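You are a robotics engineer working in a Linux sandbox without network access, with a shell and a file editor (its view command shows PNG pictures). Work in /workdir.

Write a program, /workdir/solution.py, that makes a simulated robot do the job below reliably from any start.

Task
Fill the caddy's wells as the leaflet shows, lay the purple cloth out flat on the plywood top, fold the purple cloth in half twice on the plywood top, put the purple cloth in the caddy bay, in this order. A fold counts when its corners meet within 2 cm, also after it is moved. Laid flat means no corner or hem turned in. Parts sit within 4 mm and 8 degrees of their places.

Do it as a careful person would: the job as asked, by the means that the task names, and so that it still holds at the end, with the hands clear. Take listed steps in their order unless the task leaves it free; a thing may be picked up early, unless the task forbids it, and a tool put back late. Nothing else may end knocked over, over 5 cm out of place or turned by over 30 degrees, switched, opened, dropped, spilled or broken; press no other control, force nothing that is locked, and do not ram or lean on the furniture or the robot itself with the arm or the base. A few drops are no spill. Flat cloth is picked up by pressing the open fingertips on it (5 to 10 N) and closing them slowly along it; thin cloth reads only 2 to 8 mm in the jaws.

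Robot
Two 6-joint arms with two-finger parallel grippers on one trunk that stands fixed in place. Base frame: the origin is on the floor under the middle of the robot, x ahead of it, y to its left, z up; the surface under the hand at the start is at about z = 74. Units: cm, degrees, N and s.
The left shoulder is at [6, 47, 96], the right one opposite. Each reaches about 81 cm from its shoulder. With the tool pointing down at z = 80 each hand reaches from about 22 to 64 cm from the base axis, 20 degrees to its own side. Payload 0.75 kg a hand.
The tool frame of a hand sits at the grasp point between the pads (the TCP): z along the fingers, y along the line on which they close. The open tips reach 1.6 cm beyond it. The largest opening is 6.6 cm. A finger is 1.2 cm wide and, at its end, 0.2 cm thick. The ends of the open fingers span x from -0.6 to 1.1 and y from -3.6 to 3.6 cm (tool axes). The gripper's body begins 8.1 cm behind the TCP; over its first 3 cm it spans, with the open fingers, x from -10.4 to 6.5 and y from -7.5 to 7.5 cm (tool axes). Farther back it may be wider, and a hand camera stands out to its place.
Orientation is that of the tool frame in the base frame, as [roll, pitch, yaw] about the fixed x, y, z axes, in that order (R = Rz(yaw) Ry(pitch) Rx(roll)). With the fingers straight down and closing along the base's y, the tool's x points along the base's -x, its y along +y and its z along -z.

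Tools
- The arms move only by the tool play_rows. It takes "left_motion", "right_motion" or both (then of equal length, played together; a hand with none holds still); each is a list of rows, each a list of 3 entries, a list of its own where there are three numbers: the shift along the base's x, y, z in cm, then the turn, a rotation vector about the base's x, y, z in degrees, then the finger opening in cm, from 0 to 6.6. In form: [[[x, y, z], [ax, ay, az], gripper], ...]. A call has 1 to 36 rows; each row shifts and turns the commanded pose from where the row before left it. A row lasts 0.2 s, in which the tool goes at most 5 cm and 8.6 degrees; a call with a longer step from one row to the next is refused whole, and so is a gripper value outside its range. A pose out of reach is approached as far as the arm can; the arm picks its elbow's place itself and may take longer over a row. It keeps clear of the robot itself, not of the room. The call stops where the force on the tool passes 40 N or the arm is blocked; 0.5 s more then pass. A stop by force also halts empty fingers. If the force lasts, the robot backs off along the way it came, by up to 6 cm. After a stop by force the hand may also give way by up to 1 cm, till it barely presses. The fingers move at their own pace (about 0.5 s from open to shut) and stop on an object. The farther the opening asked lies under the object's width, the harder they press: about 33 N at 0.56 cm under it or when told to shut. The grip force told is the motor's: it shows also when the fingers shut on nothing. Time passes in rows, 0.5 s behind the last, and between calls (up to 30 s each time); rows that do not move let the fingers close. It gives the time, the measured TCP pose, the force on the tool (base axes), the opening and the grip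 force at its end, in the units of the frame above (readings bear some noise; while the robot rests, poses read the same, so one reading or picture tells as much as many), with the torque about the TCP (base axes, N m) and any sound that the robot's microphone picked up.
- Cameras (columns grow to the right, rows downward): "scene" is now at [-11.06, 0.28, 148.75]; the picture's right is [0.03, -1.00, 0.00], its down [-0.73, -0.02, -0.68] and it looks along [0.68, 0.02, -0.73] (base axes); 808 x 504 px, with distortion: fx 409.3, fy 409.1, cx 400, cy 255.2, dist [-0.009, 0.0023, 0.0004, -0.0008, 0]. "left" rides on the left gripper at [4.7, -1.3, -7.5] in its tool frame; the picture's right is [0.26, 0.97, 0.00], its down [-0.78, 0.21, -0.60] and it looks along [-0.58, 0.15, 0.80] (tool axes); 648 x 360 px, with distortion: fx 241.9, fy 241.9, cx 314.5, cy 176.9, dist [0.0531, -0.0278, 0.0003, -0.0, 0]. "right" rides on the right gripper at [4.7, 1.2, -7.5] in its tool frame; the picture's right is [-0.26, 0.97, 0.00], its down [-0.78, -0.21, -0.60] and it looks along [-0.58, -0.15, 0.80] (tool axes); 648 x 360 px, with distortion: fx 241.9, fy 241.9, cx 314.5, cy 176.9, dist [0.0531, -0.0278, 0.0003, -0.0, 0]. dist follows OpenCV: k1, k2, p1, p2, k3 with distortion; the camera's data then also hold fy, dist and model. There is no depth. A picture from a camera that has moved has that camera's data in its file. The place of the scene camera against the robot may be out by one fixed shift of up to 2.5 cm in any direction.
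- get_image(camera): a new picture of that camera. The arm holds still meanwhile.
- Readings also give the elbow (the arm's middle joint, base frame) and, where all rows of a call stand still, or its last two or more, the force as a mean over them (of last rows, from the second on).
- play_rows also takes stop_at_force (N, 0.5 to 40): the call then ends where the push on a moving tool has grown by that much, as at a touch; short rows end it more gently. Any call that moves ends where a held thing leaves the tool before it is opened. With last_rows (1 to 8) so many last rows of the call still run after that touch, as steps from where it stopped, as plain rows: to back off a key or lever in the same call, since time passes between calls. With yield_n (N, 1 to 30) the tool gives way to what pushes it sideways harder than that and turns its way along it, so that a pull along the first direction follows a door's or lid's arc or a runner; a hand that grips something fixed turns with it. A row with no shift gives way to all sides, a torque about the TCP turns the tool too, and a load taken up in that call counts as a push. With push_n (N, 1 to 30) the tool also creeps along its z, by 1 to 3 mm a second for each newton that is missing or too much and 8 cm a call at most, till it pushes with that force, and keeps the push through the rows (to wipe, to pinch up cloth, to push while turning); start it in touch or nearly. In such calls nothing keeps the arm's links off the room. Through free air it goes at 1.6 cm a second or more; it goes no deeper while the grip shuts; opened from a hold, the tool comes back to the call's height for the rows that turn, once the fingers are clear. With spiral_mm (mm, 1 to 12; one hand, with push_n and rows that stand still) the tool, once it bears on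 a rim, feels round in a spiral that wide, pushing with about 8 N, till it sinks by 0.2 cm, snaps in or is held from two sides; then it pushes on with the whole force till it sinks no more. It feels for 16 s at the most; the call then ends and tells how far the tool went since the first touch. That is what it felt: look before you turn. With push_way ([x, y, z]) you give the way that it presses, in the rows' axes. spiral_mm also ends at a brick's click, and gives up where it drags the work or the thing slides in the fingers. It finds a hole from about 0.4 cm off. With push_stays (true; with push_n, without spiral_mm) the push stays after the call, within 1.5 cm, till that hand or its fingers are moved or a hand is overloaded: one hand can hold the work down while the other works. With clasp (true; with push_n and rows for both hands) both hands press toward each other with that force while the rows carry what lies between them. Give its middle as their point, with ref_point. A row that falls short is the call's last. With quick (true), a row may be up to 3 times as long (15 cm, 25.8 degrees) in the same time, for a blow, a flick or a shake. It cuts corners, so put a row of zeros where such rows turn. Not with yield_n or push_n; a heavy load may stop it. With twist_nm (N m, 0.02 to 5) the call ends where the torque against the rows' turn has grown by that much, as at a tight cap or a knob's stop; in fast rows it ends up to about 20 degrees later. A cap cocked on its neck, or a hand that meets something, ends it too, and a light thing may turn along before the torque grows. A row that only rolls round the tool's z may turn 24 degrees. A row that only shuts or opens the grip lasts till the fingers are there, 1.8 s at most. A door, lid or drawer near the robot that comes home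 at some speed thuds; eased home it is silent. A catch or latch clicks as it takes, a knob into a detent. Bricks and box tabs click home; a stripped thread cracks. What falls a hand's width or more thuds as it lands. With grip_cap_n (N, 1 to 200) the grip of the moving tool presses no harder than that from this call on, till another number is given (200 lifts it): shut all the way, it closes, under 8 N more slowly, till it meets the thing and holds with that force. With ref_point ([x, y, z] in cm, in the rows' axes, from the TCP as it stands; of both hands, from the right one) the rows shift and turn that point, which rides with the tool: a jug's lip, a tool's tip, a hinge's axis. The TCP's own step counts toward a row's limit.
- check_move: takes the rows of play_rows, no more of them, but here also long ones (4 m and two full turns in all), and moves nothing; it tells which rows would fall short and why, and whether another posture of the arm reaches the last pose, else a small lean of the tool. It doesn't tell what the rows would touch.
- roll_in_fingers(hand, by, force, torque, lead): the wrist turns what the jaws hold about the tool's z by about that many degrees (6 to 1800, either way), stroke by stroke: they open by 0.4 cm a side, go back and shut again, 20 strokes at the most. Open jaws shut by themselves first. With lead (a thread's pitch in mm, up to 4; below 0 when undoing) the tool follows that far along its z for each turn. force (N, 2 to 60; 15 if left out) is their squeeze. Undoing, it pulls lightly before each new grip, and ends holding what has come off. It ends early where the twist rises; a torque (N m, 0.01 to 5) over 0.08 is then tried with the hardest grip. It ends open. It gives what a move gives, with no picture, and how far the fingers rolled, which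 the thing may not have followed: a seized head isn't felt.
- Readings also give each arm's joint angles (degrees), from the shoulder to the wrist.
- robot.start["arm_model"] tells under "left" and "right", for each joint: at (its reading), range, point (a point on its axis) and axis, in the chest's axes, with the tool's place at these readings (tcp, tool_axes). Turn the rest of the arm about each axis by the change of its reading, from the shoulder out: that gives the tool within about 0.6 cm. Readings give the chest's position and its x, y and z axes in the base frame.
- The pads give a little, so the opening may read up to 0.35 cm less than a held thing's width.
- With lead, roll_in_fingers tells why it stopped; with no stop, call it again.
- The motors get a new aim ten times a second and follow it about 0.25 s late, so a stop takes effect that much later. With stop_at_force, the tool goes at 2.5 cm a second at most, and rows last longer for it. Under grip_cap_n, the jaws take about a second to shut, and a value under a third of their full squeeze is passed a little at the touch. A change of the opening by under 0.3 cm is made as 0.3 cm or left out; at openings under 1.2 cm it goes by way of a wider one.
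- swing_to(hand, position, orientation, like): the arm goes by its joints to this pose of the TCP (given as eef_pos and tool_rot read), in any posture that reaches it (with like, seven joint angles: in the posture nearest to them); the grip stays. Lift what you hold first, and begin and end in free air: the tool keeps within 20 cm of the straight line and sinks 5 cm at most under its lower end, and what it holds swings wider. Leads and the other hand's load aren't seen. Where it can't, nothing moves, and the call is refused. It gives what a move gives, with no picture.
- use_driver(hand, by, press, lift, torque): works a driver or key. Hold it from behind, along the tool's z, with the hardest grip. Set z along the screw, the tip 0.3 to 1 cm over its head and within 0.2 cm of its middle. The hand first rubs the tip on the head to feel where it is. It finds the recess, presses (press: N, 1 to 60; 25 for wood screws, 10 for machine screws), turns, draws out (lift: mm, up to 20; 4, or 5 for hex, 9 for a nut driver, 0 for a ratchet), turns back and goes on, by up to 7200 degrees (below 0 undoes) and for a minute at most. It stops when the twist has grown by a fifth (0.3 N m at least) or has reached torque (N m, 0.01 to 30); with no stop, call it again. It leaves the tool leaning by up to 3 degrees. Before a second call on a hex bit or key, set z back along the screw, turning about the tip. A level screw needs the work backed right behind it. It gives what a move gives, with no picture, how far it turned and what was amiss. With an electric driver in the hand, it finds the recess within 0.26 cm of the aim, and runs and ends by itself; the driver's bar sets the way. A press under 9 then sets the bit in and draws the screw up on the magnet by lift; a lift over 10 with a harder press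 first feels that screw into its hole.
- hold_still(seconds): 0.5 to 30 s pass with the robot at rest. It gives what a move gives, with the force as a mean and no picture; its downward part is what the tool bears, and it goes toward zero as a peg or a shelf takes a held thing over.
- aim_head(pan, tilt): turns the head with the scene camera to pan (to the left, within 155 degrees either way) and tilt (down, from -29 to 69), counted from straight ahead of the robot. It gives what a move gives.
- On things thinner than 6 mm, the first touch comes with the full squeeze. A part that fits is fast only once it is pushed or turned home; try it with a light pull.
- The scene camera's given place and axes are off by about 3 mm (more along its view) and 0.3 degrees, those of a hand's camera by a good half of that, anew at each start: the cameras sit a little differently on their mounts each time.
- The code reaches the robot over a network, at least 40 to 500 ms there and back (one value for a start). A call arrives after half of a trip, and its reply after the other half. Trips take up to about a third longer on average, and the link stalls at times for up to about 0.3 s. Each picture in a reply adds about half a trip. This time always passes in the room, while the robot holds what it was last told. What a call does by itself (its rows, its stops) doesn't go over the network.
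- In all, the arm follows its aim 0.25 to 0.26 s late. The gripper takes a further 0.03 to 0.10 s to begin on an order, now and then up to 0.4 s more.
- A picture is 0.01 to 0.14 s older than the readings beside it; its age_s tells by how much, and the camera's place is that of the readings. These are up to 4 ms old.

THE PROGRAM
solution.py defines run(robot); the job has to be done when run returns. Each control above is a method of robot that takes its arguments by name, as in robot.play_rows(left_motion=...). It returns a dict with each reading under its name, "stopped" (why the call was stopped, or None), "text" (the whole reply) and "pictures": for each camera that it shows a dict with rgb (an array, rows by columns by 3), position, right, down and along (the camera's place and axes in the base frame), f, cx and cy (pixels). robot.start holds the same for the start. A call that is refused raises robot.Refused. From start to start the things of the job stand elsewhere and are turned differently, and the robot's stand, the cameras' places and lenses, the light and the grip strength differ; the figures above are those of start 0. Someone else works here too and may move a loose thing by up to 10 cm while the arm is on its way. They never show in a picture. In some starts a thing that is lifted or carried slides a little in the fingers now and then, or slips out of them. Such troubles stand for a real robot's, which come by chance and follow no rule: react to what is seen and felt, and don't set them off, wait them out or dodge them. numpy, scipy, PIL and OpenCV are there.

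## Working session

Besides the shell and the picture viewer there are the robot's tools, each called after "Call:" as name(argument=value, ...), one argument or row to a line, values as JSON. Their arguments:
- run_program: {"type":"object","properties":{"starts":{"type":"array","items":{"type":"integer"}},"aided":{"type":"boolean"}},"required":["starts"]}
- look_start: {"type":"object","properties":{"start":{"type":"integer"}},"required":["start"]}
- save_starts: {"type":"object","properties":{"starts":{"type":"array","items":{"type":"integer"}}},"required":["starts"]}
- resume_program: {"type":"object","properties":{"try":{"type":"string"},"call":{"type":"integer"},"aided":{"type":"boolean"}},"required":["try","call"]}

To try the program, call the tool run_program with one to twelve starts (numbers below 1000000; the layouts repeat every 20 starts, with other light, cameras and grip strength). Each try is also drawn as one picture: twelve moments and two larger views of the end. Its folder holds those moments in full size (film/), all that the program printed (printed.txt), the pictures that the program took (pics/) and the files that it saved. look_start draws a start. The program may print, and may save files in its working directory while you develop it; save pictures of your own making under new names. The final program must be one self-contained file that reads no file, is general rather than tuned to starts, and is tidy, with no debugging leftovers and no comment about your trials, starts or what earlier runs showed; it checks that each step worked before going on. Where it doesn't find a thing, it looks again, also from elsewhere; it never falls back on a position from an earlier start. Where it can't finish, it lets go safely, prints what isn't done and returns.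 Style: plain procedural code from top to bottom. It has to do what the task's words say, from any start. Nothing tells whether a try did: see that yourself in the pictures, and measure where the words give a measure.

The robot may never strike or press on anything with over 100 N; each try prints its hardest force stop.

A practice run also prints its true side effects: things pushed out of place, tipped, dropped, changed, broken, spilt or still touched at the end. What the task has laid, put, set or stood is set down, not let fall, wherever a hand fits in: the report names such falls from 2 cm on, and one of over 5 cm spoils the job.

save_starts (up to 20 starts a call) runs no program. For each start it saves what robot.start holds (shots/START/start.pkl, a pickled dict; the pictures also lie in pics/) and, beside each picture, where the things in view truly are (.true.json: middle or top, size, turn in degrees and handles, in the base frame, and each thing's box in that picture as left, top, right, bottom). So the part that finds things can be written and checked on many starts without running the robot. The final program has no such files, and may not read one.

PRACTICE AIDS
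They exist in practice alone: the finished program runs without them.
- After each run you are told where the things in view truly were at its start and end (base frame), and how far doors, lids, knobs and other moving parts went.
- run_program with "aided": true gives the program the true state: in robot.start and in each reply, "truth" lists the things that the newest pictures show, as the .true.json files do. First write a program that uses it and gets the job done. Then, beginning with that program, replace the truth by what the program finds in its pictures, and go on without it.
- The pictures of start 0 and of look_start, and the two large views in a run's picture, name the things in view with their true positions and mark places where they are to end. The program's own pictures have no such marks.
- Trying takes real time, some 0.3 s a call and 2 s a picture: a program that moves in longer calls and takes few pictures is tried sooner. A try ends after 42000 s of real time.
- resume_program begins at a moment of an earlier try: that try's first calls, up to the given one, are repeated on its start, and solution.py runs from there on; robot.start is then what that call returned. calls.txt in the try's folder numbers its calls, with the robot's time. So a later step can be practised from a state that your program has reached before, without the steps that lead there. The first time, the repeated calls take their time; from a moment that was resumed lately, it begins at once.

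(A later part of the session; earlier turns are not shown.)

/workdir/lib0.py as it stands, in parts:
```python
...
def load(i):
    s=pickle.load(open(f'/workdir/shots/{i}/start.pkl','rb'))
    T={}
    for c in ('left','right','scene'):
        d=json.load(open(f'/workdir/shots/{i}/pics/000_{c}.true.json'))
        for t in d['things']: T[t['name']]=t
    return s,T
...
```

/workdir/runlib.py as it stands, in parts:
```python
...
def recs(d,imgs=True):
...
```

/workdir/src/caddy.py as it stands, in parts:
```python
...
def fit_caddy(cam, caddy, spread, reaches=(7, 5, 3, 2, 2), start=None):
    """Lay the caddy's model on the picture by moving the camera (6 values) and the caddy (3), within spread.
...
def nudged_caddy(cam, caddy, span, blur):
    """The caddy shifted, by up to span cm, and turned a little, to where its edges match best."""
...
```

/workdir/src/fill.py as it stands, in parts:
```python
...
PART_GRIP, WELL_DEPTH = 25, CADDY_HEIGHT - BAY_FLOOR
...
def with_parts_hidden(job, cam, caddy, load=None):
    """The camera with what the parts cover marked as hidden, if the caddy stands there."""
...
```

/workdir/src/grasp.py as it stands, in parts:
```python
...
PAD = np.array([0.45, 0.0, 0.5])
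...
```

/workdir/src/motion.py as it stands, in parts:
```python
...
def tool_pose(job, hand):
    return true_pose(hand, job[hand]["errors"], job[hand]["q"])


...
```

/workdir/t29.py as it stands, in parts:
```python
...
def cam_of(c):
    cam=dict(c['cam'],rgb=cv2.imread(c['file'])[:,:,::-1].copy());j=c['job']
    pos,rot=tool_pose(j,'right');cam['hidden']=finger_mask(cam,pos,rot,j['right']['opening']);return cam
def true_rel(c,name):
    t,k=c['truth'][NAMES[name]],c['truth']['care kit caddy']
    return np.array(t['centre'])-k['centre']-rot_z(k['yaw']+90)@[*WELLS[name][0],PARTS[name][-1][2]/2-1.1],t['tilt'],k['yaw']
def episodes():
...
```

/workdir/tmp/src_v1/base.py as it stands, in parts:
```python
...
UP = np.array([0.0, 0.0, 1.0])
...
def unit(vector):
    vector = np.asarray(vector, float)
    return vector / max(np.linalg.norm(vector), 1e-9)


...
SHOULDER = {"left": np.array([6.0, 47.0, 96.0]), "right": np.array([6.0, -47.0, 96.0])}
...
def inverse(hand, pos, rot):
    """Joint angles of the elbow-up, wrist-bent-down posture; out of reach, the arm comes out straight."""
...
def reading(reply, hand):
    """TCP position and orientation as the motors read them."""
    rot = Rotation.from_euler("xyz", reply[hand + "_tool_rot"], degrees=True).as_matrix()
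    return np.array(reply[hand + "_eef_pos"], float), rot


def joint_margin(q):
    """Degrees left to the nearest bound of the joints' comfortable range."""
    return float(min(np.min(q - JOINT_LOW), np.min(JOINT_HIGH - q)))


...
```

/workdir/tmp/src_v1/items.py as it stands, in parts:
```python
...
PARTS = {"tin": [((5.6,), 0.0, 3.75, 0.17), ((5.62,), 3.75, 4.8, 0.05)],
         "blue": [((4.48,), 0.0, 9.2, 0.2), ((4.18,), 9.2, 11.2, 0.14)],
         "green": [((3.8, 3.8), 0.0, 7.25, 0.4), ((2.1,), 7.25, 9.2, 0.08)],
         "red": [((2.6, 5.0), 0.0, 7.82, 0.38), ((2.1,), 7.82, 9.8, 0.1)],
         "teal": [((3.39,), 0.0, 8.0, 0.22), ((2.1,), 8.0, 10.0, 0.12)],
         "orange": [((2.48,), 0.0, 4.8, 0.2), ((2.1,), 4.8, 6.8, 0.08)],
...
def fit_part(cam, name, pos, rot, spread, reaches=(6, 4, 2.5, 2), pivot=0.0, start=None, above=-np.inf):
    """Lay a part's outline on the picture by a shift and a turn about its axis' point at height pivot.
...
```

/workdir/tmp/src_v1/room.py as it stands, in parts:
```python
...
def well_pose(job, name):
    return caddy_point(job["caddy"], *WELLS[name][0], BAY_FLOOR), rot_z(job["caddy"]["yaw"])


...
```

```bash
cd /workdir; cat src/camera.py | sed -n 1,139p; cat src/calib.py; python3 t29.py | cut -c1-200 | head -70
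```

```text
# ----------------------------------------------------------------- cameras

def camera_of(picture):
    """The picture with its camera's place and axes as arrays."""
    axes = np.array([picture["right"], picture["down"], picture["along"]], float)
    u, _, vt = np.linalg.svd(axes)
    return {"rgb": picture["rgb"], "pos": np.array(picture["position"], float), "axes": u @ vt,
            "f": np.array([picture["f"], picture.get("fy", picture["f"])], float),
            "centre": np.array([picture["cx"], picture["cy"]], float),
            "dist": np.array(picture.get("dist", np.zeros(5)), float)}


def distort(cam, x, y):
    k1, k2, p1, p2, k3 = cam["dist"]
    r2 = np.minimum(x * x + y * y, 2.6)
    gain = 1 + r2 * (k1 + r2 * (k2 + r2 * k3))
    return (x * gain + 2 * p1 * x * y + p2 * (r2 + 2 * x * x),
            y * gain + p1 * (r2 + 2 * y * y) + 2 * p2 * x * y)


def project(cam, points):
    local = (np.asarray(points, float) - cam["pos"]) @ cam["axes"].T
    depth = np.maximum(local[..., 2], 0.3)
    return np.stack(distort(cam, local[..., 0] / depth, local[..., 1] / depth), -1) * cam["f"] + cam["centre"]


def rays(cam, pixels):
    seen = (np.asarray(pixels, float) - cam["centre"]) / cam["f"]
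    x, y = seen[..., 0], seen[..., 1]
    for _ in range(8):
        dx, dy = distort(cam, x, y)
        x, y = x + seen[..., 0] - dx, y + seen[..., 1] - dy
    return np.stack([x, y, np.ones_like(x)], -1) @ cam["axes"]


def on_plane(cam, pixels, z):
    """Where the pixels' rays meet the level plane at height z."""
    way = rays(cam, pixels)
    return cam["pos"] + way * ((z - cam["pos"][2]) / np.minimum(way[..., 2], -1e-3))[..., None]


def sample(image, pixels):
    pixels = np.asarray(pixels, np.float32)
    flat = pixels.reshape(-1, 2)
    padded = np.zeros((-(-len(flat) // 1024) * 1024, 2), np.float32)
    padded[:len(flat)] = flat
    values = cv2.remap(image, padded.reshape(-1, 1024, 2), None, cv2.INTER_LINEAR, borderMode=cv2.BORDER_REPLICATE)
    return values.reshape((-1,) + image.shape[2:])[:len(flat)].reshape(pixels.shape[:-1] + image.shape[2:])


def in_picture(cam, pixels, margin=2):
    rows, cols = cam["rgb"].shape[:2]
    u, v = pixels[..., 0], pixels[..., 1]
    return (u >= margin) & (u <= cols - 1 - margin) & (v >= margin) & (v <= rows - 1 - margin)


def moved(cam, change):
    """The camera shifted (cm) and turned about its own place (degrees)."""
    return dict(cam, pos=cam["pos"] + change[:3], axes=cam["axes"] @ rot_vec(change[3:]).T)


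FINGER_SHAPES = ([(0.0, -0.2, 1.75), (1.3, -0.2, 1.75), (0.0, 0.3, 1.75), (1.3, 0.3, 1.75), (2.5, 0.2, -4.0),
                  (2.5, 2.2, -4.0), (-0.5, -0.1, -4.0), (-0.5, 2.2, -4.0)],
                 [(2.5, 0.2, -3.9), (2.5, 2.6, -3.9), (-0.5, -0.1, -3.9), (-0.5, 2.6, -3.9), (3.1, 0.2, -4.9),
                  (3.1, 2.8, -4.9), (2.9, 0.2, -6.3), (2.9, 2.8, -6.3), (-1.5, -0.1, -7.5), (-1.5, 2.8, -7.5)])


def blot(mask, cam, corners, grow=0):
    """Mark in mask what the convex body with these corners covers."""
    corners = np.asarray(corners, float)
    depth = (corners - cam["pos"]) @ cam["axes"][2]
    if depth.max() < 0.3:
        return
    hull = cv2.convexHull(np.clip(project(cam, corners), -3000, 3000).round().astype(np.int32))
    cv2.fillConvexPoly(mask, hull, 1)
    if grow:
        cv2.polylines(mask, [hull], True, 1, 2 * grow)


def finger_mask(cam, pos, rot, opening):
    mask = np.zeros(cam["rgb"].shape[:2], np.uint8)
    for side in (-1, 1):
        for shape in FINGER_SHAPES:
            corners = (np.array(shape) + [0, opening / 2, 0]) * [1, side, 1]
            blot(mask, cam, pos + corners @ rot.T, 3)
    return mask


def visible(cam, pixels):
    """Which pixels lie in the picture and are not hidden."""
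    seen = in_picture(cam, pixels, 3)
    if "hidden" in cam:
        u, v = np.where(seen[..., None], pixels, 0).round().astype(int).T
        seen &= cam["hidden"][v, u].T == 0
    return seen


def edge_pixels(cam, edges):
    """Pixels of model edge points, and their normals in the picture."""
    pixels = project(cam, edges[:, :3])
    along = project(cam, edges[:, :3] + 0.02 * edges[:, 3:6]) - pixels
    normal = np.stack([along[:, 1], -along[:, 0]], 1) / np.maximum(np.linalg.norm(along, axis=1), 1e-9)[:, None]
    outward = project(cam, edges[:, :3] + 0.02 * edges[:, 6:9]) - pixels
    return pixels, normal * np.sign(np.sum(normal * outward, 1))[:, None]


def profiles(image, pixels, normals, reach):
    """The image's values across each edge point, in half-pixel steps, averaged a little along the edge."""
    steps = np.arange(-reach - 1, reach + 1.01, 0.5)
    line = pixels[:, None] + normals[:, None] * steps[:, None]
    side = normals[:, None, ::-1] * [1, -1]
    return steps[2:-2], sum(sample(image, line + k * side) for k in (-1, 0, 1)) / 3


def best_peak(steps, strength):
    """Place and height of the strongest inner peak of each row, nearer peaks preferred."""
    inner = strength[:, 1:-1]
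    peaks = np.where((inner >= strength[:, :-2]) & (inner >= strength[:, 2:]), inner, 0)
    best = np.argmax(peaks * (1 - 0.5 * (steps[1:-1] / steps[-1]) ** 2), 1)
    rows = np.arange(len(best))
    before, top, after = strength[rows, best], strength[rows, best + 1], strength[rows, best + 2]
    fine = np.clip(0.5 * (after - before) / np.maximum(2 * top - before - after, 1e-6), -0.5, 0.5)
    return steps[best + 1] + 0.5 * fine, peaks[rows, best]


def solve_edges(pixels_of, values, goal, normals, weights, information, middle, scale):
    """Robust Gauss-Newton: bring the model's pixels onto the found edges, under a Gaussian prior."""
    for _ in range(3):
        now = pixels_of(values)
        miss = np.sum((goal - now) * normals, 1)
        slopes = np.stack([np.sum((pixels_of(values + 1e-3 * e) - now) * normals, 1) / 1e-3
                           for e in np.eye(len(values))], 1)
        trust = weights / (1 + (miss / scale) ** 2) ** 2
        gained = slopes.T @ (slopes * trust[:, None])
        values = values + np.linalg.solve(gained + information,
                                          slopes.T @ (trust * miss) + information @ (middle - values))
    return values, gained, miss


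# ------------------------------------------ fitting the arms to the caddy

# Views of the caddy for an arm: turn from the line shoulder-caddy, tilt of the tool, distance of the camera.
CALIBRATION_VIEWS = [(0, 12, 29), (-65, 8, 26), (-35, 32, 23), (0, 40, 31), (35, 32, 23), (65, 8, 26)]


def find_caddy(job):
    """Find the caddy, the top and the leaflet in the scene picture, trying other head poses if need be."""
    for pan, tilt in ((0, 49), (-12, 45), (12, 54), (0, 40)):
        take_readings(job, job["robot"].aim_head(pan=pan, tilt=tilt))
        job["scene_error"] = np.zeros(6)
        cam = scene_look(job)
        fitted, caddy, _, count, share = fit_caddy(cam, search_caddy(cam, job["table"]),
                                                   [0.01, 0.01, 1.5, 0.3, 0.3, 0.01, 3, 3, 5], (4, 3, 2, 2))
        note("caddy", caddy["pos"], caddy["yaw"], count, share)
        if count > 120 and share > 0.6:
            job["caddy"] = caddy
            job["scene_error"] = np.r_[fitted["pos"] - cam["pos"], vec_rot(fitted["axes"].T @ cam["axes"])]
            job["light"]["scene"] = fitted["light"] = light_of(fitted, beside_caddy(job))
            if fitted["light"] and find_top(job, fitted):
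                return True
    return False


def add_sighting(job, cam, settled):
    """Fit the hand's camera to the caddy it sees, and the arm's errors to all such fits."""
    arm = job[cam["hand"]]
    spread = [0.6] * 3 + [1.5] * 3 if settled else [1.8] * 3 + [4.0] * 3
    start = coarse_turn(cam, job["caddy"], 3.0 if settled else 10.5)
    fitted, _, information, count, share = fit_caddy(cam, job["caddy"], spread + [1e-3] * 3, start=start)
    if count < 150 or share < 0.65:
        note("no sighting", count, share)
        return False
    doubt = 0.3 * np.linalg.inv(information + 1e-3 * np.eye(6)) + np.diag([0.02] * 3 + [0.05] * 3) ** 2
    sightings = arm["sightings"] + [(cam["q"], fitted["pos"], fitted["axes"], np.linalg.cholesky(np.linalg.inv(doubt)).T)]
    errors, misses = fit_errors(cam["hand"], arm["errors"], arm["mount"], sightings)
    note("sighting", count, share, "shift", fitted["pos"] - cam["pos"], "misses", misses.round(1))
    if misses.max() > 7:
        return False
    arm.update(errors=errors, sightings=sightings)
    return True


def calibration_pose(job, hand, swing, tilt, distance):
    """The reachable pose, high over the parts, that is nearest to the wanted view of the caddy."""
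    target = caddy_point(job["caddy"], 6, 0, CADDY_HEIGHT)
    toward = heading(target - SHOULDER[hand])
    best = (np.inf, None)
    for share in (1.0, 0.8, 0.6, 0.4):
        for more_tilt in (0, 7, 14, 21, 28):
            for farther in (0, 3, 6, 10, 15):
                pos, rot = viewing_pose(job, hand, target, distance + farther,
                                        tool_rot(toward + swing * share, tilt + more_tilt))
                cost = 30 * (1 - share) + 0.5 * more_tilt + farther
                if (cost < best[0] and pos[2] > job["table"] + 18 and 23 < pos[0] < target[0] + 7
                        and joint_margin(joints_at(job, hand, pos, rot)) > 3):
                    best = (cost, (pos, rot))
    return best[1]


def calibrate(job, hand):
    """Look at the caddy from several sides to learn where the hand truly is."""
    lights = []
    for view in CALIBRATION_VIEWS:
        pose = calibration_pose(job, hand, *view)
        if pose is not None:
            cross_to(job, hand, pose, FULL_OPEN, rest=2)
            cam = hand_look(job, hand)
            add_sighting(job, cam, len(job[hand]["sightings"]) >= 3)
            lights.append(light_of(placed_camera(job, cam), beside_caddy(job)))
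    lights = [light for light in lights if light]
    if lights:
        job["light"][hand] = (np.median([light[0] for light in lights], 0), np.median([light[1] for light in lights]))
    return len(job[hand]["sightings"]) >= 3 and bool(lights)
128 51
11   29 tin    tilt  53 h 4.2 | dx -0.02 dy  0.05 dz  0.12 ry  -1.2 (true t1) | dx  0.23 dy  0.08 dz  0.01 ry   0.6 (true t1) | dx  0.24 dy  0.09 dz -0.01 ry   0.7 (true t2) |
11  211 green  tilt  32 h 4.6 | dx -0.11 dy  0.04 dz  0.07 ry   1.5 (true t1) | dx -0.01 dy  0.06 dz  0.00 ry   2.4 (true t2) | dx -0.00 dy  0.06 dz -0.03 ry   2.6 (true t2) |
11  477 teal   tilt  24 h 5.3 | dx -0.17 dy -0.00 dz  0.14 ry  -1.8 (true t0) | dx -0.17 dy -0.00 dz  0.14 ry  -1.9 (true t2) | dx -0.17 dy -0.00 dz  0.14 ry  -1.9 (true t2) |
11  708 white  tilt   8 h 4.0 | dx  0.21 dy  0.06 dz  0.06 ry   0.7 (true t0) | dx  0.24 dy  0.11 dz  0.01 ry   0.7 (true t1) | dx  0.25 dy  0.13 dz  0.00 ry   0.6 (true t1) |
11  911 orange tilt  16 h 6.1 | dx  0.06 dy  0.00 dz -0.23 ry   0.3 (true t1) | dx  0.05 dy  0.00 dz -0.13 ry  -0.2 (true t1) | dx  0.05 dy  0.01 dz -0.09 ry  -0.1 (true t2) |
28   29 tin    tilt  53 h 4.4 | dx  0.09 dy  0.00 dz  0.02 ry  -0.0 (true t0) | dx  0.10 dy  0.00 dz  0.01 ry   0.0 (true t0) | dx  0.10 dy  0.01 dz  0.00 ry   0.0 (true t0) |
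28  257 green  tilt  32 h 4.6 | dx  0.05 dy -0.02 dz  0.50 ry  -1.6 (true t1) | dx  0.09 dy -0.03 dz  0.47 ry  -1.3 (true t0) |
28  371 red    tilt  46 h 4.9 | dx  0.13 dy -0.01 dz  0.08 ry   1.7 (true t0) | dx  0.24 dy  0.04 dz  0.00 ry   2.2 (true t1) | dx  0.27 dy  0.06 dz -0.03 ry   2.4 (true t2) |
28  466 teal   tilt  24 h 5.3 | dx  0.07 dy  0.00 dz  0.10 ry   0.6 (true t0) | dx  0.08 dy  0.01 dz  0.13 ry   1.0 (true t1) |
28  588 white  tilt   8 h 4.1 | dx  0.03 dy  0.02 dz  0.01 ry  -0.3 (true t0) | dx  0.04 dy  0.04 dz -0.03 ry  -0.2 (true t0) | dx  0.04 dy  0.04 dz -0.03 ry  -0.2 (true t0) |
28  729 orange tilt  46 h 6.3 | dx  0.34 dy -0.04 dz -0.30 ry   4.3 (true t2) | dx  0.28 dy -0.05 dz -0.30 ry   3.3 (true t4) | dx  0.25 dy -0.05 dz -0.28 ry   2.7 (true t3) |
37   32 tin    tilt  53 h 4.3 | dx -0.31 dy -0.07 dz  0.08 ry  -0.1 (true t0) | dx -0.31 dy -0.08 dz  0.09 ry  -0.0 (true t0) | dx -0.31 dy -0.08 dz  0.09 ry  -0.0 (true t0) |
37  238 green  tilt  32 h 4.4 | dx -0.43 dy -0.01 dz  0.05 ry  -2.0 (true t0) | dx -0.39 dy -0.01 dz  0.05 ry  -1.0 (true t2) | dx -0.35 dy -0.01 dz  0.03 ry   1.0 (true t1) |
37  461 teal   tilt  24 h 5.3 | dx -0.06 dy -0.03 dz  0.01 ry   0.9 (true t1) | dx -0.08 dy -0.03 dz  0.01 ry   1.0 (true t1) | dx -0.10 dy -0.03 dz  0.02 ry   1.0 (true t1) |
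37  568 white  tilt  16 h 4.7 | dx  0.10 dy  0.00 dz -0.05 ry  -0.4 (true t1) | dx  0.11 dy  0.01 dz -0.06 ry  -0.3 (true t1) | dx  0.11 dy  0.01 dz -0.06 ry  -0.3 (true t1) |
37  785 orange tilt -16 h 4.2 | dx  0.05 dy -0.02 dz  0.05 ry   0.5 (true t1) | dx  0.07 dy -0.04 dz  0.06 ry   0.7 (true t1) | dx  0.07 dy -0.05 dz  0.06 ry   0.7 (true t1) |
39   29 tin    tilt  46 h 4.4 | dx -0.21 dy -0.09 dz  0.07 ry   0.2 (true t1) | dx -0.21 dy -0.10 dz  0.08 ry   0.2 (true t0) | dx -0.21 dy -0.10 dz  0.09 ry   0.2 (true t0) |
39  331 green  tilt  32 h 4.4 | dx -0.17 dy  0.00 dz  0.03 ry  -2.1 (true t0) | dx -0.15 dy -0.07 dz  0.54 ry  -5.0 (true t2) | dx -0.13 dy -0.09 dz  0.05 ry  -0.9 (true t6) |
39  537 teal   tilt  24 h 5.2 | dx  0.02 dy -0.13 dz -0.08 ry  -0.2 (true t1) | dx  0.02 dy -0.15 dz  0.02 ry   0.7 (true t0) | dx  0.03 dy -0.16 dz  0.05 ry   1.1 (true t1) |
39  637 white  tilt   8 h 3.9 | dx -0.09 dy -0.07 dz -0.04 ry  -1.5 (true t0) | dx -0.10 dy -0.09 dz -0.02 ry  -1.5 (true t1) | dx -0.10 dy -0.10 dz -0.08 ry  -1.1 (true t1) |
39  790 orange tilt  32 h 6.3 | dx -0.14 dy -0.04 dz -0.34 ry  -1.8 (true t0) | dx -0.12 dy -0.03 dz -0.40 ry  -1.9 (true t2) | dx -0.12 dy -0.03 dz -0.42 ry  -2.0 (true t2) |
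4  114 blue   tilt  32 h 6.4 | dx  0.14 dy  0.11 dz -0.02 ry   0.1 (true t0) | dx  0.46 dy  0.18 dz  0.43 ry  -0.6 (true t1) | dx  0.69 dy  0.20 dz  0.47 ry   1.4 (true t1) |
4  269 green  tilt  -0 h 4.4 | dx -0.66 dy  0.01 dz -0.08 ry  -4.8 (true t0) | dx -0.67 dy  0.01 dz -0.07 ry  -4.9 (true t5) | dx -0.67 dy  0.01 dz -0.07 ry  -4.9 (true t5) |
4  348 green  tilt  -0 h 4.4 | dx -0.08 dy -0.05 dz  0.46 ry   1.7 (true t0) | dx -0.11 dy -0.06 dz  0.59 ry   1.5 (true t2) | dx -0.09 dy -0.06 dz  0.53 ry   1.9 (true t2) |
4  406 red    tilt   8 h 5.0 | dx  0.05 dy  0.05 dz  0.40 ry   0.0 (true t1) | dx  0.06 dy  0.08 dz  0.41 ry  -0.1 (true t1) | dx  0.06 dy  0.09 dz  0.38 ry  -0.1 (true t1) |
4  587 teal   tilt  -0 h 5.0 | dx  0.08 dy  0.11 dz -0.13 ry   0.1 (true t0) | dx  0.08 dy  0.12 dz -0.14 ry   0.0 (true t0) | dx  0.08 dy  0.13 dz -0.14 ry  -0.0 (true t0) |
4  751 white  tilt  -0 h 4.1 | dx -1.28 dy  0.01 dz  0.03 ry -15.5 (true t2) | dx -1.28 dy  0.01 dz  0.03 ry -15.5 (true t13) | dx -1.28 dy  0.01 dz  0.03 ry -15.5 (true t14) |
4  810 white  tilt  -0 h 4.0 | dx -0.02 dy  0.01 dz  0.02 ry   0.5 (true t1) | dx -0.02 dy  0.01 dz  0.02 ry   0.5 (true t1) | dx -0.02 dy  0.01 dz  0.01 ry   0.5 (true t1) |
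4  890 orange tilt   8 h 3.9 | dx  0.12 dy  0.04 dz  0.14 ry   1.0 (true t1) | dx  0.17 dy  0.08 dz  0.07 ry   1.3 (true t1) | dx  0.19 dy  0.11 dz  0.00 ry   1.0 (true t1) |
5   27 tin    tilt  24 h 4.3 | dx -0.15 dy  0.03 dz -0.04 ry   0.0 (true t1) | dx -0.14 dy  0.03 dz -0.05 ry   0.1 (true t0) | dx -0.14 dy  0.03 dz -0.04 ry   0.1 (true t0) |
5  161 blue   tilt   8 h 6.2 | dx -0.04 dy  0.07 dz -0.09 ry  -0.1 (true t0) | dx -0.03 dy  0.08 dz -0.09 ry  -0.1 (true t1) | dx -0.03 dy  0.08 dz -0.09 ry  -0.1 (true t0) |
5  347 green  tilt  24 h 4.2 | dx  0.07 dy  0.02 dz  0.03 ry   0.6 (true t0) | dx  0.04 dy  0.03 dz  0.05 ry   0.7 (true t1) | dx  0.05 dy  0.03 dz  0.05 ry   0.8 (true t1) |
5  532 red    tilt -16 h 5.0 | dx  0.64 dy  0.01 dz  0.42 ry   5.8 (true t1) | dx  0.65 dy  0.03 dz  0.39 ry   5.8 (true t6) | dx  0.66 dy  0.06 dz  0.37 ry   5.9 (true t6) |
5  701 teal   tilt  -0 h 5.1 | dx -0.24 dy -0.04 dz -0.08 ry  -2.0 (true t1) | dx -0.00 dy  0.03 dz -0.05 ry  -0.1 (true t2) | dx  0.00 dy  0.05 dz -0.08 ry  -0.3 (true t0) |
5  994 white  tilt  -0 h 4.1 | dx -0.03 dy  0.03 dz -0.05 ry  -0.1 (true t0) | dx -0.03 dy  0.04 dz -0.05 ry  -0.1 (true t0) | dx -0.01 dy  0.04 dz -0.07 ry   0.0 (true t1) |
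5 1185 orange tilt  -0 h 4.1 | dx  0.02 dy  0.00 dz -0.07 ry   0.6 (true t0) | dx  0.02 dy  0.00 dz -0.07 ry   0.5 (true t1) | dx  0.02 dy  0.01 dz -0.07 ry   0.6 (true t0) |
7   32 tin    tilt  39 h 4.1 | dx -0.01 dy -0.02 dz  0.01 ry  -0.1 (true t0) | dx -0.02 dy -0.02 dz -0.01 ry  -0.2 (true t0) | dx -0.02 dy -0.02 dz -0.01 ry  -0.1 (true t0) |
7  113 blue   tilt  16 h 6.4 | dx  0.04 dy -0.07 dz -0.12 ry   0.0 (true t0) | dx  0.05 dy -0.06 dz -0.12 ry   0.0 (true t0) | dx  0.05 dy -0.05 dz -0.12 ry   0.1 (true t0) |
7  241 green  tilt -16 h 4.4 | dx  0.08 dy -0.01 dz  0.04 ry   0.9 (true t1) | dx  0.26 dy  0.01 dz  0.09 ry   2.2 (true t1) | dx  0.39 dy  0.09 dz  0.17 ry   3.5 (true t2) |
7  338 red    tilt -16 h 5.0 | dx  0.45 dy  0.03 dz  0.16 ry   4.6 (true t1) | dx  0.47 dy  0.04 dz  0.17 ry   4.7 (true t5) | dx  0.46 dy  0.07 dz  0.18 ry   4.6 (true t4) |
7  409 red    tilt -16 h 5.0 | dx -0.29 dy  0.09 dz -0.13 ry  -2.0 (true t1) | dx  0.64 dy  0.10 dz -0.01 ry   5.3 (true t3) | dx  0.64 dy  0.12 dz  0.00 ry   5.3 (true t6) |
7  472 red    tilt -16 h 4.9 | dx  0.84 dy  0.00 dz  0.38 ry   7.1 (true t2) | dx  0.84 dy  0.00 dz  0.39 ry   7.1 (true t7) | dx  0.86 dy  0.00 dz  0.39 ry   7.2 (true t7) |
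7  616 teal   tilt   8 h 5.1 | dx  0.15 dy -0.08 dz -0.05 ry   0.6 (true t1) | dx  0.14 dy -0.09 dz -0.05 ry   0.6 (true t0) | dx  0.14 dy -0.09 dz -0.10 ry   0.3 (true t1) |
7  781 white  tilt  24 h 4.7 | dx -0.15 dy -0.06 dz -0.40 ry  -1.5 (true t0) | dx -0.16 dy -0.07 dz -0.40 ry  -1.6 (true t1) | dx -0.17 dy -0.07 dz -0.39 ry  -1.7 (true t1) |
7  898 orange tilt  -0 h 4.0 | dx  0.00 dy  0.00 dz  0.00 ry   0.0 (true t1) | dx  0.00 dy  0.00 dz  0.00 ry   0.0 (true t1) | dx  0.54 dy  0.04 dz -0.11 ry   6.5 (true t1) |
7  957 orange tilt  -0 h 4.2 | dx  0.00 dy  0.00 dz  0.00 ry   0.0 (true t1) | dx  0.00 dy  0.00 dz  0.00 ry   0.0 (true t1) | dx  0.00 dy  0.00 dz  0.00 ry   0.0 (true t1) |
9   43 tin    tilt  46 h 4.2 | dx -0.05 dy  0.05 dz -0.05 ry  -0.6 (true t0) | dx -0.05 dy  0.05 dz -0.06 ry  -0.6 (true t1) | dx -0.04 dy  0.05 dz -0.07 ry  -0.5 (true t1) |
9  134 blue   tilt  39 h 6.5 | dx  0.14 dy  0.06 dz  0.08 ry   0.3 (true t0) | dx  0.16 dy  0.07 dz  0.07 ry   0.3 (true t1) | dx  0.11 dy  0.08 dz  0.11 ry  -0.3 (true t1) |
9  438 teal   tilt  24 h 5.1 | dx  0.15 dy  0.03 dz -0.00 ry  -0.0 (true t1) | dx  0.16 dy  0.03 dz  0.06 ry   0.6 (true t0) | dx  0.16 dy  0.03 dz  0.07 ry   0.8 (true t1) |
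9  548 white  tilt   8 h 4.1 | dx  0.16 dy  0.05 dz  0.01 ry   2.7 (true t1) | dx  0.06 dy  0.06 dz  0.28 ry  -1.0 (true t2) | dx  0.06 dy  0.06 dz  0.27 ry  -1.2 (true t1) |
9  805 orange tilt -16 h 4.1 | dx  0.08 dy  0.01 dz -0.15 ry   0.9 (true t0) | dx  0.09 dy  0.00 dz -0.19 ry   0.7 (true t1) | dx  0.09 dy -0.01 dz -0.21 ry   0.6 (true t1) |
```

```bash
cd /workdir; cat > t30.py <<'E'
from t29 import *
import sys
def fit_load(j,cam,load,spread,reaches=(7,4,3,2)):
    pos,rot=tool_pose(j,'right')
    own=dict(cam,pos=(cam['pos']-pos)@rot,axes=cam['axes']@rot)
    pivot=float((PAD-load[1])@load[2][:,2])
    f,a,n,s=fit_part(own,*load,spread,reaches,pivot)
    return (load[0],f,a),n,s
def well_fit(j,cam,load,spread):
    def fit_from(caddy): return fit_caddy(with_parts_hidden(j,cam,caddy,load),caddy,spread)
    starts=(j['caddy'],nudged_caddy(with_parts_hidden(j,cam,j['caddy'],load),j['caddy'],1.4,2.2))
    fits=[fit_from(s) for s in starts]
    fitted,caddy,info,count,share=fits[int(fits[1][3]*fits[1][4]>1.15*fits[0][3]*fits[0][4])]
    pos,rot=well_pose(dict(j,caddy=caddy),load[0]);turn=cam['axes'].T@fitted['axes']
    return cam['pos']+turn@(pos+WELL_DEPTH*UP-fitted['pos'])-WELL_DEPTH*UP,count,share
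LV={'none':None,'tight':[.06,.06,.08,.2,.25,.4],'mid':[.15,.08,.15,.2,.25,.4],'mid2':[.15,.1,.2,.3,.6,.4],'xy':[.3,.15,.08,.1,.1,.4]}
WV={'now':[.15]*2+[.25]+[.35]*3+[.4,.4,1.0],'stiff':[.15]*2+[.08]+[.12]*3+[.4,.4,.5],'loose':[.15]*2+[.5]+[.8]*3+[.4,.4,1]}
if __name__=='__main__':
  out=[]
  for e,first in episodes():
    if not first: continue
    l0=e[0]['args'][0];name=l0[0];R=[]
    for c in e[:4]:
        j=c['job'];cam=cam_of(c);pos,rot=tool_pose(j,'right')
        r=dict(tool=(pos,rot),true=true_rel(c,name),k=c['k'])
        r['loads']={k:(l0,0,0) if v is None else fit_load(j,cam,l0,v) for k,v in LV.items()}
        r['wells']={k:well_fit(j,cam,c['result'],v) for k,v in WV.items()}
        R.append(r)
    out.append((e[0]['run'],name,l0,R))
  pickle.dump(out,open('tmp/t30.pkl','wb'))
E
time python3 t30.py; ls tmp/capt_023*
```

```text
tmp/capt_023_start11.pkl
tmp/capt_023_start2.pkl
tmp/capt_023_start21.pkl
tmp/capt_023_start28.pkl
tmp/capt_023_start37.pkl
tmp/capt_023_start39.pkl
tmp/capt_023_start4.pkl
tmp/capt_023_start5.pkl
tmp/capt_023_start7.pkl
tmp/capt_023_start9.pkl
real	3m4.497s
user	1m52.745s
sys	0m3.911s
```

```bash
cd /workdir; cat > t31.py <<'E'
from t30 import *
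O=pickle.load(open('tmp/t30.pkl','rb'))
def hax(rot):
    y=unit(rot[:,1]*[1,1,0]);return np.array([np.cross(y,-UP),y,UP])
def stats(lab,E):
    E=np.array(E);print('%-28s n=%d mean %s rms %s med|.| %s  >0.2: %d'%(lab,len(E),E.mean(0).round(2),np.sqrt((E**2).mean(0)).round(2),np.median(np.abs(E),0).round(3),(np.hypot(E[:,0],E[:,1])>.2).sum()))
for lk in LV:
  for li in ((0,),(1,),(0,1)):
    if lk=='none' and li!=(1,): continue
    for wk in ('now',):
      for wi in ((0,),(1,),(0,1)):
        E=[]
        for run,name,l0,R in O:
            r=R[1]
            if r['true'][1]>3: continue
            pos,rot=r['tool'];c=np.mean([R[i]['loads'][lk][0][1]+R[i]['loads'][lk][0][2][:,2]*PARTS[name][-1][2]/2 for i in li],0)
            w=np.mean([R[i]['wells'][wk][0] for i in wi],0)
            E.append(hax(rot)@(pos+rot@c-w-PARTS[name][-1][2]/2*UP-r['true'][0]))
        stats('%s%s %s%s'%(lk,li,wk,wi),E)
for wk in WV:
  E=[]
  for run,name,l0,R in O:
    r=R[1]
    if r['true'][1]>3: continue
    pos,rot=r['tool'];c=np.mean([R[i]['loads']['mid'][0][1]+R[i]['loads']['mid'][0][2][:,2]*PARTS[name][-1][2]/2 for i in (0,1)],0)
    E.append(hax(rot)@(pos+rot@c-r['wells'][wk][0]-PARTS[name][-1][2]/2*UP-r['true'][0]))
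  stats(wk,E)
E
python3 t31.py
```

```text
none(1,) now(0,)             n=45 mean [ 0.02 -0.05  0.03] rms [0.12 0.11 0.18] med|.| [0.08 0.07 0.1 ]  >0.2: 10
none(1,) now(1,)             n=45 mean [ 0.01 -0.02  0.03] rms [0.12 0.11 0.18] med|.| [0.08 0.07 0.09]  >0.2: 12
none(1,) now(0, 1)           n=45 mean [ 0.01 -0.03  0.03] rms [0.11 0.1  0.18] med|.| [0.07 0.07 0.1 ]  >0.2: 8
tight(0,) now(0,)            n=45 mean [ 0.01 -0.05  0.04] rms [0.1  0.1  0.16] med|.| [0.08 0.08 0.08]  >0.2: 6
tight(0,) now(1,)            n=45 mean [-0.   -0.03  0.04] rms [0.09 0.09 0.15] med|.| [0.07 0.07 0.07]  >0.2: 4
tight(0,) now(0, 1)          n=45 mean [ 0.   -0.04  0.04] rms [0.09 0.09 0.15] med|.| [0.07 0.07 0.07]  >0.2: 2
tight(1,) now(0,)            n=45 mean [ 0.02 -0.05  0.04] rms [0.1  0.1  0.17] med|.| [0.07 0.07 0.08]  >0.2: 7
tight(1,) now(1,)            n=45 mean [ 0.01 -0.03  0.04] rms [0.1  0.09 0.16] med|.| [0.06 0.07 0.08]  >0.2: 5
tight(1,) now(0, 1)          n=45 mean [ 0.02 -0.04  0.04] rms [0.09 0.09 0.16] med|.| [0.07 0.06 0.08]  >0.2: 3
tight(0, 1) now(0,)          n=45 mean [ 0.02 -0.05  0.04] rms [0.1  0.1  0.16] med|.| [0.07 0.07 0.08]  >0.2: 6
tight(0, 1) now(1,)          n=45 mean [ 0.01 -0.03  0.04] rms [0.09 0.09 0.15] med|.| [0.06 0.07 0.08]  >0.2: 5
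tight(0, 1) now(0, 1)        n=45 mean [ 0.01 -0.04  0.04] rms [0.09 0.09 0.15] med|.| [0.08 0.06 0.08]  >0.2: 2
mid(0,) now(0,)              n=45 mean [ 0.01 -0.05  0.05] rms [0.1  0.1  0.15] med|.| [0.07 0.08 0.08]  >0.2: 8
mid(0,) now(1,)              n=45 mean [ 0.   -0.02  0.05] rms [0.09 0.09 0.14] med|.| [0.06 0.07 0.06]  >0.2: 5
mid(0,) now(0, 1)            n=45 mean [ 0.   -0.04  0.05] rms [0.09 0.09 0.14] med|.| [0.06 0.06 0.06]  >0.2: 3
mid(1,) now(0,)              n=45 mean [ 0.03 -0.04  0.06] rms [0.09 0.1  0.15] med|.| [0.06 0.07 0.07]  >0.2: 5
mid(1,) now(1,)              n=45 mean [ 0.02 -0.02  0.06] rms [0.09 0.09 0.14] med|.| [0.05 0.06 0.06]  >0.2: 4
mid(1,) now(0, 1)            n=45 mean [ 0.02 -0.03  0.06] rms [0.08 0.08 0.14] med|.| [0.06 0.06 0.05]  >0.2: 1
mid(0, 1) now(0,)            n=45 mean [ 0.02 -0.05  0.05] rms [0.09 0.1  0.14] med|.| [0.07 0.07 0.08]  >0.2: 6
mid(0, 1) now(1,)            n=45 mean [ 0.01 -0.02  0.05] rms [0.09 0.09 0.13] med|.| [0.06 0.07 0.06]  >0.2: 5
mid(0, 1) now(0, 1)          n=45 mean [ 0.01 -0.03  0.05] rms [0.08 0.08 0.14] med|.| [0.06 0.06 0.06]  >0.2: 0
mid2(0,) now(0,)             n=45 mean [ 0.01 -0.05  0.05] rms [0.1  0.1  0.15] med|.| [0.07 0.08 0.07]  >0.2: 7
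mid2(0,) now(1,)             n=45 mean [-0.   -0.02  0.05] rms [0.09 0.09 0.14] med|.| [0.06 0.07 0.07]  >0.2: 4
mid2(0,) now(0, 1)           n=45 mean [ 0.   -0.04  0.05] rms [0.09 0.09 0.15] med|.| [0.07 0.06 0.07]  >0.2: 3
mid2(1,) now(0,)             n=45 mean [ 0.03 -0.05  0.05] rms [0.09 0.1  0.15] med|.| [0.07 0.07 0.08]  >0.2: 5
mid2(1,) now(1,)             n=45 mean [ 0.02 -0.02  0.05] rms [0.09 0.09 0.14] med|.| [0.05 0.06 0.07]  >0.2: 4
mid2(1,) now(0, 1)           n=45 mean [ 0.02 -0.03  0.05] rms [0.08 0.08 0.14] med|.| [0.06 0.06 0.06]  >0.2: 2
mid2(0, 1) now(0,)           n=45 mean [ 0.02 -0.05  0.05] rms [0.09 0.1  0.15] med|.| [0.07 0.07 0.08]  >0.2: 6
mid2(0, 1) now(1,)           n=45 mean [ 0.01 -0.02  0.05] rms [0.09 0.09 0.13] med|.| [0.06 0.06 0.07]  >0.2: 4
mid2(0, 1) now(0, 1)         n=45 mean [ 0.01 -0.04  0.05] rms [0.08 0.08 0.14] med|.| [0.06 0.06 0.06]  >0.2: 2
xy(0,) now(0,)               n=45 mean [ 0.01 -0.05  0.04] rms [0.1  0.1  0.16] med|.| [0.08 0.08 0.07]  >0.2: 6
xy(0,) now(1,)               n=45 mean [ 0.   -0.03  0.05] rms [0.09 0.09 0.15] med|.| [0.05 0.07 0.06]  >0.2: 5
xy(0,) now(0, 1)             n=45 mean [ 0.01 -0.04  0.05] rms [0.09 0.09 0.16] med|.| [0.07 0.07 0.06]  >0.2: 2
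xy(1,) now(0,)               n=45 mean [ 0.03 -0.05  0.04] rms [0.09 0.1  0.16] med|.| [0.06 0.08 0.08]  >0.2: 4
xy(1,) now(1,)               n=45 mean [ 0.02 -0.02  0.04] rms [0.09 0.09 0.15] med|.| [0.04 0.06 0.06]  >0.2: 4
xy(1,) now(0, 1)             n=45 mean [ 0.03 -0.03  0.04] rms [0.08 0.09 0.15] med|.| [0.06 0.06 0.06]  >0.2: 2
xy(0, 1) now(0,)             n=45 mean [ 0.02 -0.05  0.04] rms [0.09 0.1  0.16] med|.| [0.07 0.07 0.08]  >0.2: 5
xy(0, 1) now(1,)             n=45 mean [ 0.01 -0.02  0.04] rms [0.08 0.09 0.15] med|.| [0.04 0.07 0.06]  >0.2: 4
xy(0, 1) now(0, 1)           n=45 mean [ 0.02 -0.04  0.04] rms [0.08 0.09 0.15] med|.| [0.05 0.06 0.06]  >0.2: 0
now                          n=45 mean [ 0.01 -0.02  0.05] rms [0.09 0.09 0.13] med|.| [0.06 0.07 0.06]  >0.2: 5
stiff                        n=45 mean [ 0.01 -0.03  0.06] rms [0.08 0.09 0.13] med|.| [0.06 0.07 0.05]  >0.2: 3
loose                        n=45 mean [ 0.01 -0.02  0.06] rms [0.09 0.09 0.13] med|.| [0.06 0.07 0.07]  >0.2: 4
```

```bash
cd /workdir; cat t28.py; python3 t28.py 023 | tail -40 | cut -c1-220; sed -n 1,40p runlib.py
```

```text
import re,glob,sys,ast,numpy as np
v=lambda s:[ast.literal_eval(x) for x in re.findall(r'\[[-\d., e]+\]',s.split('] ',1)[1])]
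tl=lambda s:re.search(r'true \(\[.*?\], (-?\d+), (-?\d+)',s)
out=[]
for f in sorted(glob.glob('runs/%s_start*/log.txt'%sys.argv[1])):
    L=open(f).read().split('\n');name=None;done=set();k={};g=None
    for i,l in enumerate(L):
        m=re.search(r'\] plan (\w+).*grasp.: \(([\d.]+), (-?\d+), (\d+)',l)
        if m: name=m[1];g=(round(float(m[2]),1),int(m[3]))
        if '] entry' in l: ent=l
        if '] sight ' in l: si=v(l.replace('(','[').replace(')',']'))[0]
        if '] seated?' in l: done.add(name)
        if 'in by 0.8?' in l and name not in done and tl(l) and tl(ent):
            e=v(ent);a=v(l);ab=float(l.split('0.8? ')[1].split()[0]);k[name]=k.get(name,0)+1
            if k[name]<=2: out.append((name,a[1][2]<2.35,'%2s %4s #%d g%s sight%s est %s skew %s true %s t%s y%s -> %s t%s y%s above %.2f'%(f.split('_start')[1].split('/')[0],l.split()[0][1:],k[name],g,si,e[0],np.round(e[1],1).tolist(),e[2],tl(ent)[1],tl(ent)[2],a[1],tl(l)[1],tl(l)[2],ab)))
for nm in ('tin','blue','green','red','teal','white','orange'):
    print(nm,'in',sum(o[1] for o in out if o[0]==nm),'of',sum(1 for o in out if o[0]==nm))
    for o in out:
        if o[0]==nm and not o[1]: print('  ',o[2])
tin in 12 of 14
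   39   45 #1 g(4.2, 46) sight[45, 0.92] est [0.06, 0.07, 1.08] skew [-0.0, -0.2, -0.1] true [0.19, 0.08, 3.6] t0 y0 -> [0.09, 0.08, 2.5] t1 y0 above 0.82
    9   59 #1 g(4.2, 46) sight[60, 0.97] est [0.34, -0.28, 0.86] skew [-0.1, 0.1, -0.6] true [0.29, -0.22, 3.4] t0 y0 -> [0.49, -0.02, 2.6] t1 y0 above 0.83
blue in 6 of 7
    9  138 #1 g(6.4, 39) sight[23, 0.7] est [-0.06, -0.04, 1.18] skew [-0.1, -0.0, -0.1] true [-0.01, 0.11, 3.7] t1 y0 -> [-0.01, 0.11, 2.5] t1 y0 above 0.66
green in 10 of 13
    4  279 #1 g(4.4, 0) sight[52, 0.5] est [0.09, -0.05, 0.73] skew [0.1, 0.3, -0.1] true [-0.08, 0.09, 3.4] t5 y0 -> [0.01, 0.2, 2.6] t5 y1 above 0.73
    7  257 #1 g(4.4, -16) sight[48, 0.48] est [0.03, 0.12, 0.68] skew [2.0, 0.3, 0.1] true [-0.0, -0.27, 3.5] t5 y0 -> [0.2, -0.07, 2.5] t4 y0 above 0.51
    7  270 #2 g(4.4, -16) sight[48, 0.49] est [0.06, 0.12, 0.91] skew [1.1, -0.1, 0.2] true [-0.0, -0.17, 3.8] t6 y0 -> [0.1, -0.07, 2.4] t6 y0 above 0.43
red in 5 of 11
   28  378 #1 g(5.0, 46) sight[42, 0.62] est [-0.04, -0.08, 0.78] skew [-0.1, 0.1, 0.4] true [-0.09, 0.08, 3.4] t2 y2 -> [0.01, 0.28, 2.5] t3 y1 above 0.65
   28  382 #2 g(5.0, 46) sight[39, 0.6] est [0.06, 0.05, 0.9] skew [-0.1, -0.1, -0.1] true [-0.09, 0.28, 3.5] t2 y1 -> [0.02, 0.38, 2.6] t2 y1 above 0.72
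    5  542 #1 g(5.0, -16) sight[109, 0.78] est [0.11, 0.01, 1.03] skew [-0.0, -0.2, 0.0] true [-0.02, -0.19, 3.8] t6 y1 -> [-0.03, -0.09, 2.4] t6 y1 above 0.35
    5  553 #2 g(5.0, -16) sight[86, 0.64] est [-0.08, 0.07, 0.94] skew [0.1, 0.1, 0.1] true [-0.23, 0.0, 3.6] t1 y1 -> [-0.13, 0.2, 2.5] t1 y0 above 0.57
    7  351 #1 g(5.0, -16) sight[100, 0.75] est [-0.08, -0.11, 0.76] skew [-0.2, 0.1, -0.0] true [-0.11, -0.31, 3.5] t5 y0 -> [-0.01, -0.21, 2.4] t5 y-1 above 0.51
    7  358 #2 g(5.0, -16) sight[98, 0.74] est [0.01, 0.03, 0.72] skew [-0.2, -0.0, -0.0] true [-0.01, -0.21, 3.5] t6 y-1 -> [0.09, -0.01, 2.4] t5 y-1 above 0.45
teal in 12 of 13
   11  487 #1 g(5.2, 24) sight[152, 0.86] est [-0.07, 0.0, 0.78] skew [-0.1, 0.2, -0.3] true [-0.21, 0.01, 3.3] t2 y0 -> [-0.01, 0.11, 2.5] t6 y0 above 0.68
white in 13 of 17
    2  767 #1 g(4.0, 0) sight[68, 0.51] est [-0.19, 0.18, 0.79] skew [0.2, 0.1, 0.2] true [-0.41, -0.06, 3.6] t2 y0 -> [-0.41, 0.04, 2.6] t1 y0 above 0.58
   39  647 #1 g(4.0, 8) sight[49, 0.56] est [0.13, 0.04, 1.19] skew [0.3, -0.4, 0.2] true [0.13, 0.06, 3.7] t1 y0 -> [0.23, 0.06, 2.5] t1 y0 above 0.83
    5  998 #1 g(4.0, 0) sight[85, 0.67] est [0.06, -0.0, 0.83] skew [0.4, 0.2, 0.2] true [0.09, 0.04, 3.4] t0 y0 -> [0.19, 0.14, 2.5] t1 y0 above 0.73
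    9  561 #1 g(4.0, 8) sight[105, 0.65] est [0.11, -0.08, 1.07] skew [0.4, 0.0, 0.1] true [0.09, -0.06, 3.6] t0 y0 -> [0.19, 0.04, 2.5] t1 y0 above 0.79
orange in 7 of 14
   18  992 #1 g(6.2, 0) sight[72, 0.69] est [0.77, 0.21, 2.65] skew [-0.1, -0.6, 0.2] true [0.87, 0.26, 4.8] t3 y0 -> [1.59, 0.83, 4.9] t12 y0 above 3.63
   18 1008 #2 g(6.2, 0) sight[79, 0.68] est [0.98, 0.36, 2.61] skew [1.2, -1.7, -0.4] true [1.17, 0.35, 4.8] t2 y0 -> [1.79, 0.93, 4.8] t7 y0 above 3.55
    2  948 #1 g(4.0, -8) sight[30, 0.56] est [0.03, -0.06, 0.69] skew [-0.2, 0.4, -0.2] true [0.19, 0.03, 3.3] t0 y0 -> [0.39, 0.33, 2.6] t0 y0 above 0.84
   28  736 #1 g(6.2, 46) sight[170, 0.68] est [0.1, 0.03, 0.97] skew [0.5, -0.2, 0.1] true [0.33, 0.3, 3.5] t3 y0 -> [0.53, 0.5, 2.6] t4 y0 above 0.80
   28  740 #2 g(6.2, 46) sight[182, 0.69] est [-0.07, 0.08, 0.95] skew [0.4, -0.3, -0.2] true [0.03, 0.31, 3.4] t3 y0 -> [0.23, 0.51, 2.6] t3 y0 above 0.77
    7  908 #1 g(4.0, 0) sight[85, 0.62] est [0.1, -0.03, 1.0] skew [0.4, -0.3, -0.2] true [0.16, 0.15, 3.7] t7 y0 -> [0.15, 0.35, 2.6] t5 y0 above 0.68
    7  915 #2 g(4.0, 0) sight[84, 0.62] est [0.06, -0.03, 0.94] skew [-0.0, -0.1, -0.2] true [0.16, 0.15, 3.6] t4 y0 -> [0.25, 0.35, 2.6] t5 y0 above 0.66
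import pickle,glob,cv2,numpy as np,os
def recs(d,imgs=True):
    out=[]
    with open(d+'/rec.pkl','rb') as f:
        while True:
            try: out.append(pickle.load(f))
            except Exception: break
    for cam in ('scene','left','right'):
        files=sorted(glob.glob(f'{d}/pics/*_{cam}.png'),key=lambda s:int(os.path.basename(s).split('_')[0]))
        rs=[r for r in out if cam in r['reply']['pictures']]
        if len(files)>len(rs): files=files[-len(rs):] if rs else []
        for r,f in zip(rs,files):
            r['reply']['pictures'][cam]['file']=f
            if imgs: r['reply']['pictures'][cam]['rgb']=cv2.imread(f)[:,:,::-1].copy()
    return out
def getrgb(p):
    if 'rgb' not in p: p['rgb']=cv2.imread(p['file'])[:,:,::-1].copy()
    return p
```

```bash
cd /workdir; cat > t32.py <<'E'
from dev0 import *
import glob,re,sys
rows=[]
for d in sorted(glob.glob('runs/%s_start*'%sys.argv[1])):
    R=recs(d,False);L=open(d+'/log.txt').read().split('\n')
    for l in L:
        if 'in by 0.8?' in l:
            k=int(l.split()[0][1:]);ab=float(l.split('0.8? ')[1].split()[0])
            a=[r for r in R[:k] if 'right_eef_pos' in r['reply']][-1]['reply'];b=R[k]['reply']
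            p=np.array(a['right_eef_pos']);dp=np.array(b['right_eef_pos'])-p;u=unit((p-SHOULDER['right'])*[1,1,0])
            rows.append((ab,dp@u,dp@np.cross(UP,u),dp[2],np.linalg.norm((p-SHOULDER['right'])[:2]),joint_margin(inverse('right',*reading(a,'right')))))
X=np.array(rows)
for lab,m in (('free',X[:,0]<.2),('blocked',X[:,0]>.5)):
    for lo,hi in ((0,55),(55,62),(62,68),(68,90)):
        Y=X[m&(X[:,4]>=lo)&(X[:,4]<hi)]
        if len(Y): print(lab,lo,hi,len(Y),Y.mean(0).round(2),Y.std(0).round(2))
E
python3 t32.py 023
```

```text
free 0 55 28 [ 0.05  0.03  0.01 -1.72 52.56 24.4 ] [0.08 0.07 0.03 0.19 1.6  4.52]
free 55 62 79 [ 0.02 -0.    0.02 -1.72 58.89 16.2 ] [0.11 0.07 0.05 0.17 1.76 3.51]
free 62 68 41 [-0.03  0.01  0.02 -1.82 64.48 14.13] [0.11 0.07 0.04 0.25 1.35 2.15]
free 68 90 11 [-0.12 -0.01  0.02 -1.88 72.02  5.69] [0.21 0.07 0.04 0.37 0.38 0.89]
blocked 0 55 27 [ 0.7   0.19  0.02 -0.96 53.39 22.38] [0.12 0.08 0.06 0.17 1.41 1.88]
blocked 55 62 97 [ 1.24  0.38  0.03 -0.74 58.89 14.82] [1.   0.35 0.08 0.41 2.04 6.81]
blocked 62 68 25 [ 0.81  0.27  0.03 -0.92 64.48 11.95] [0.41 0.15 0.05 0.32 2.04 5.17]
blocked 68 90 4 [ 0.75  0.2   0.02 -1.01 72.03  5.34] [0.1  0.04 0.02 0.13 0.33 0.36]
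```

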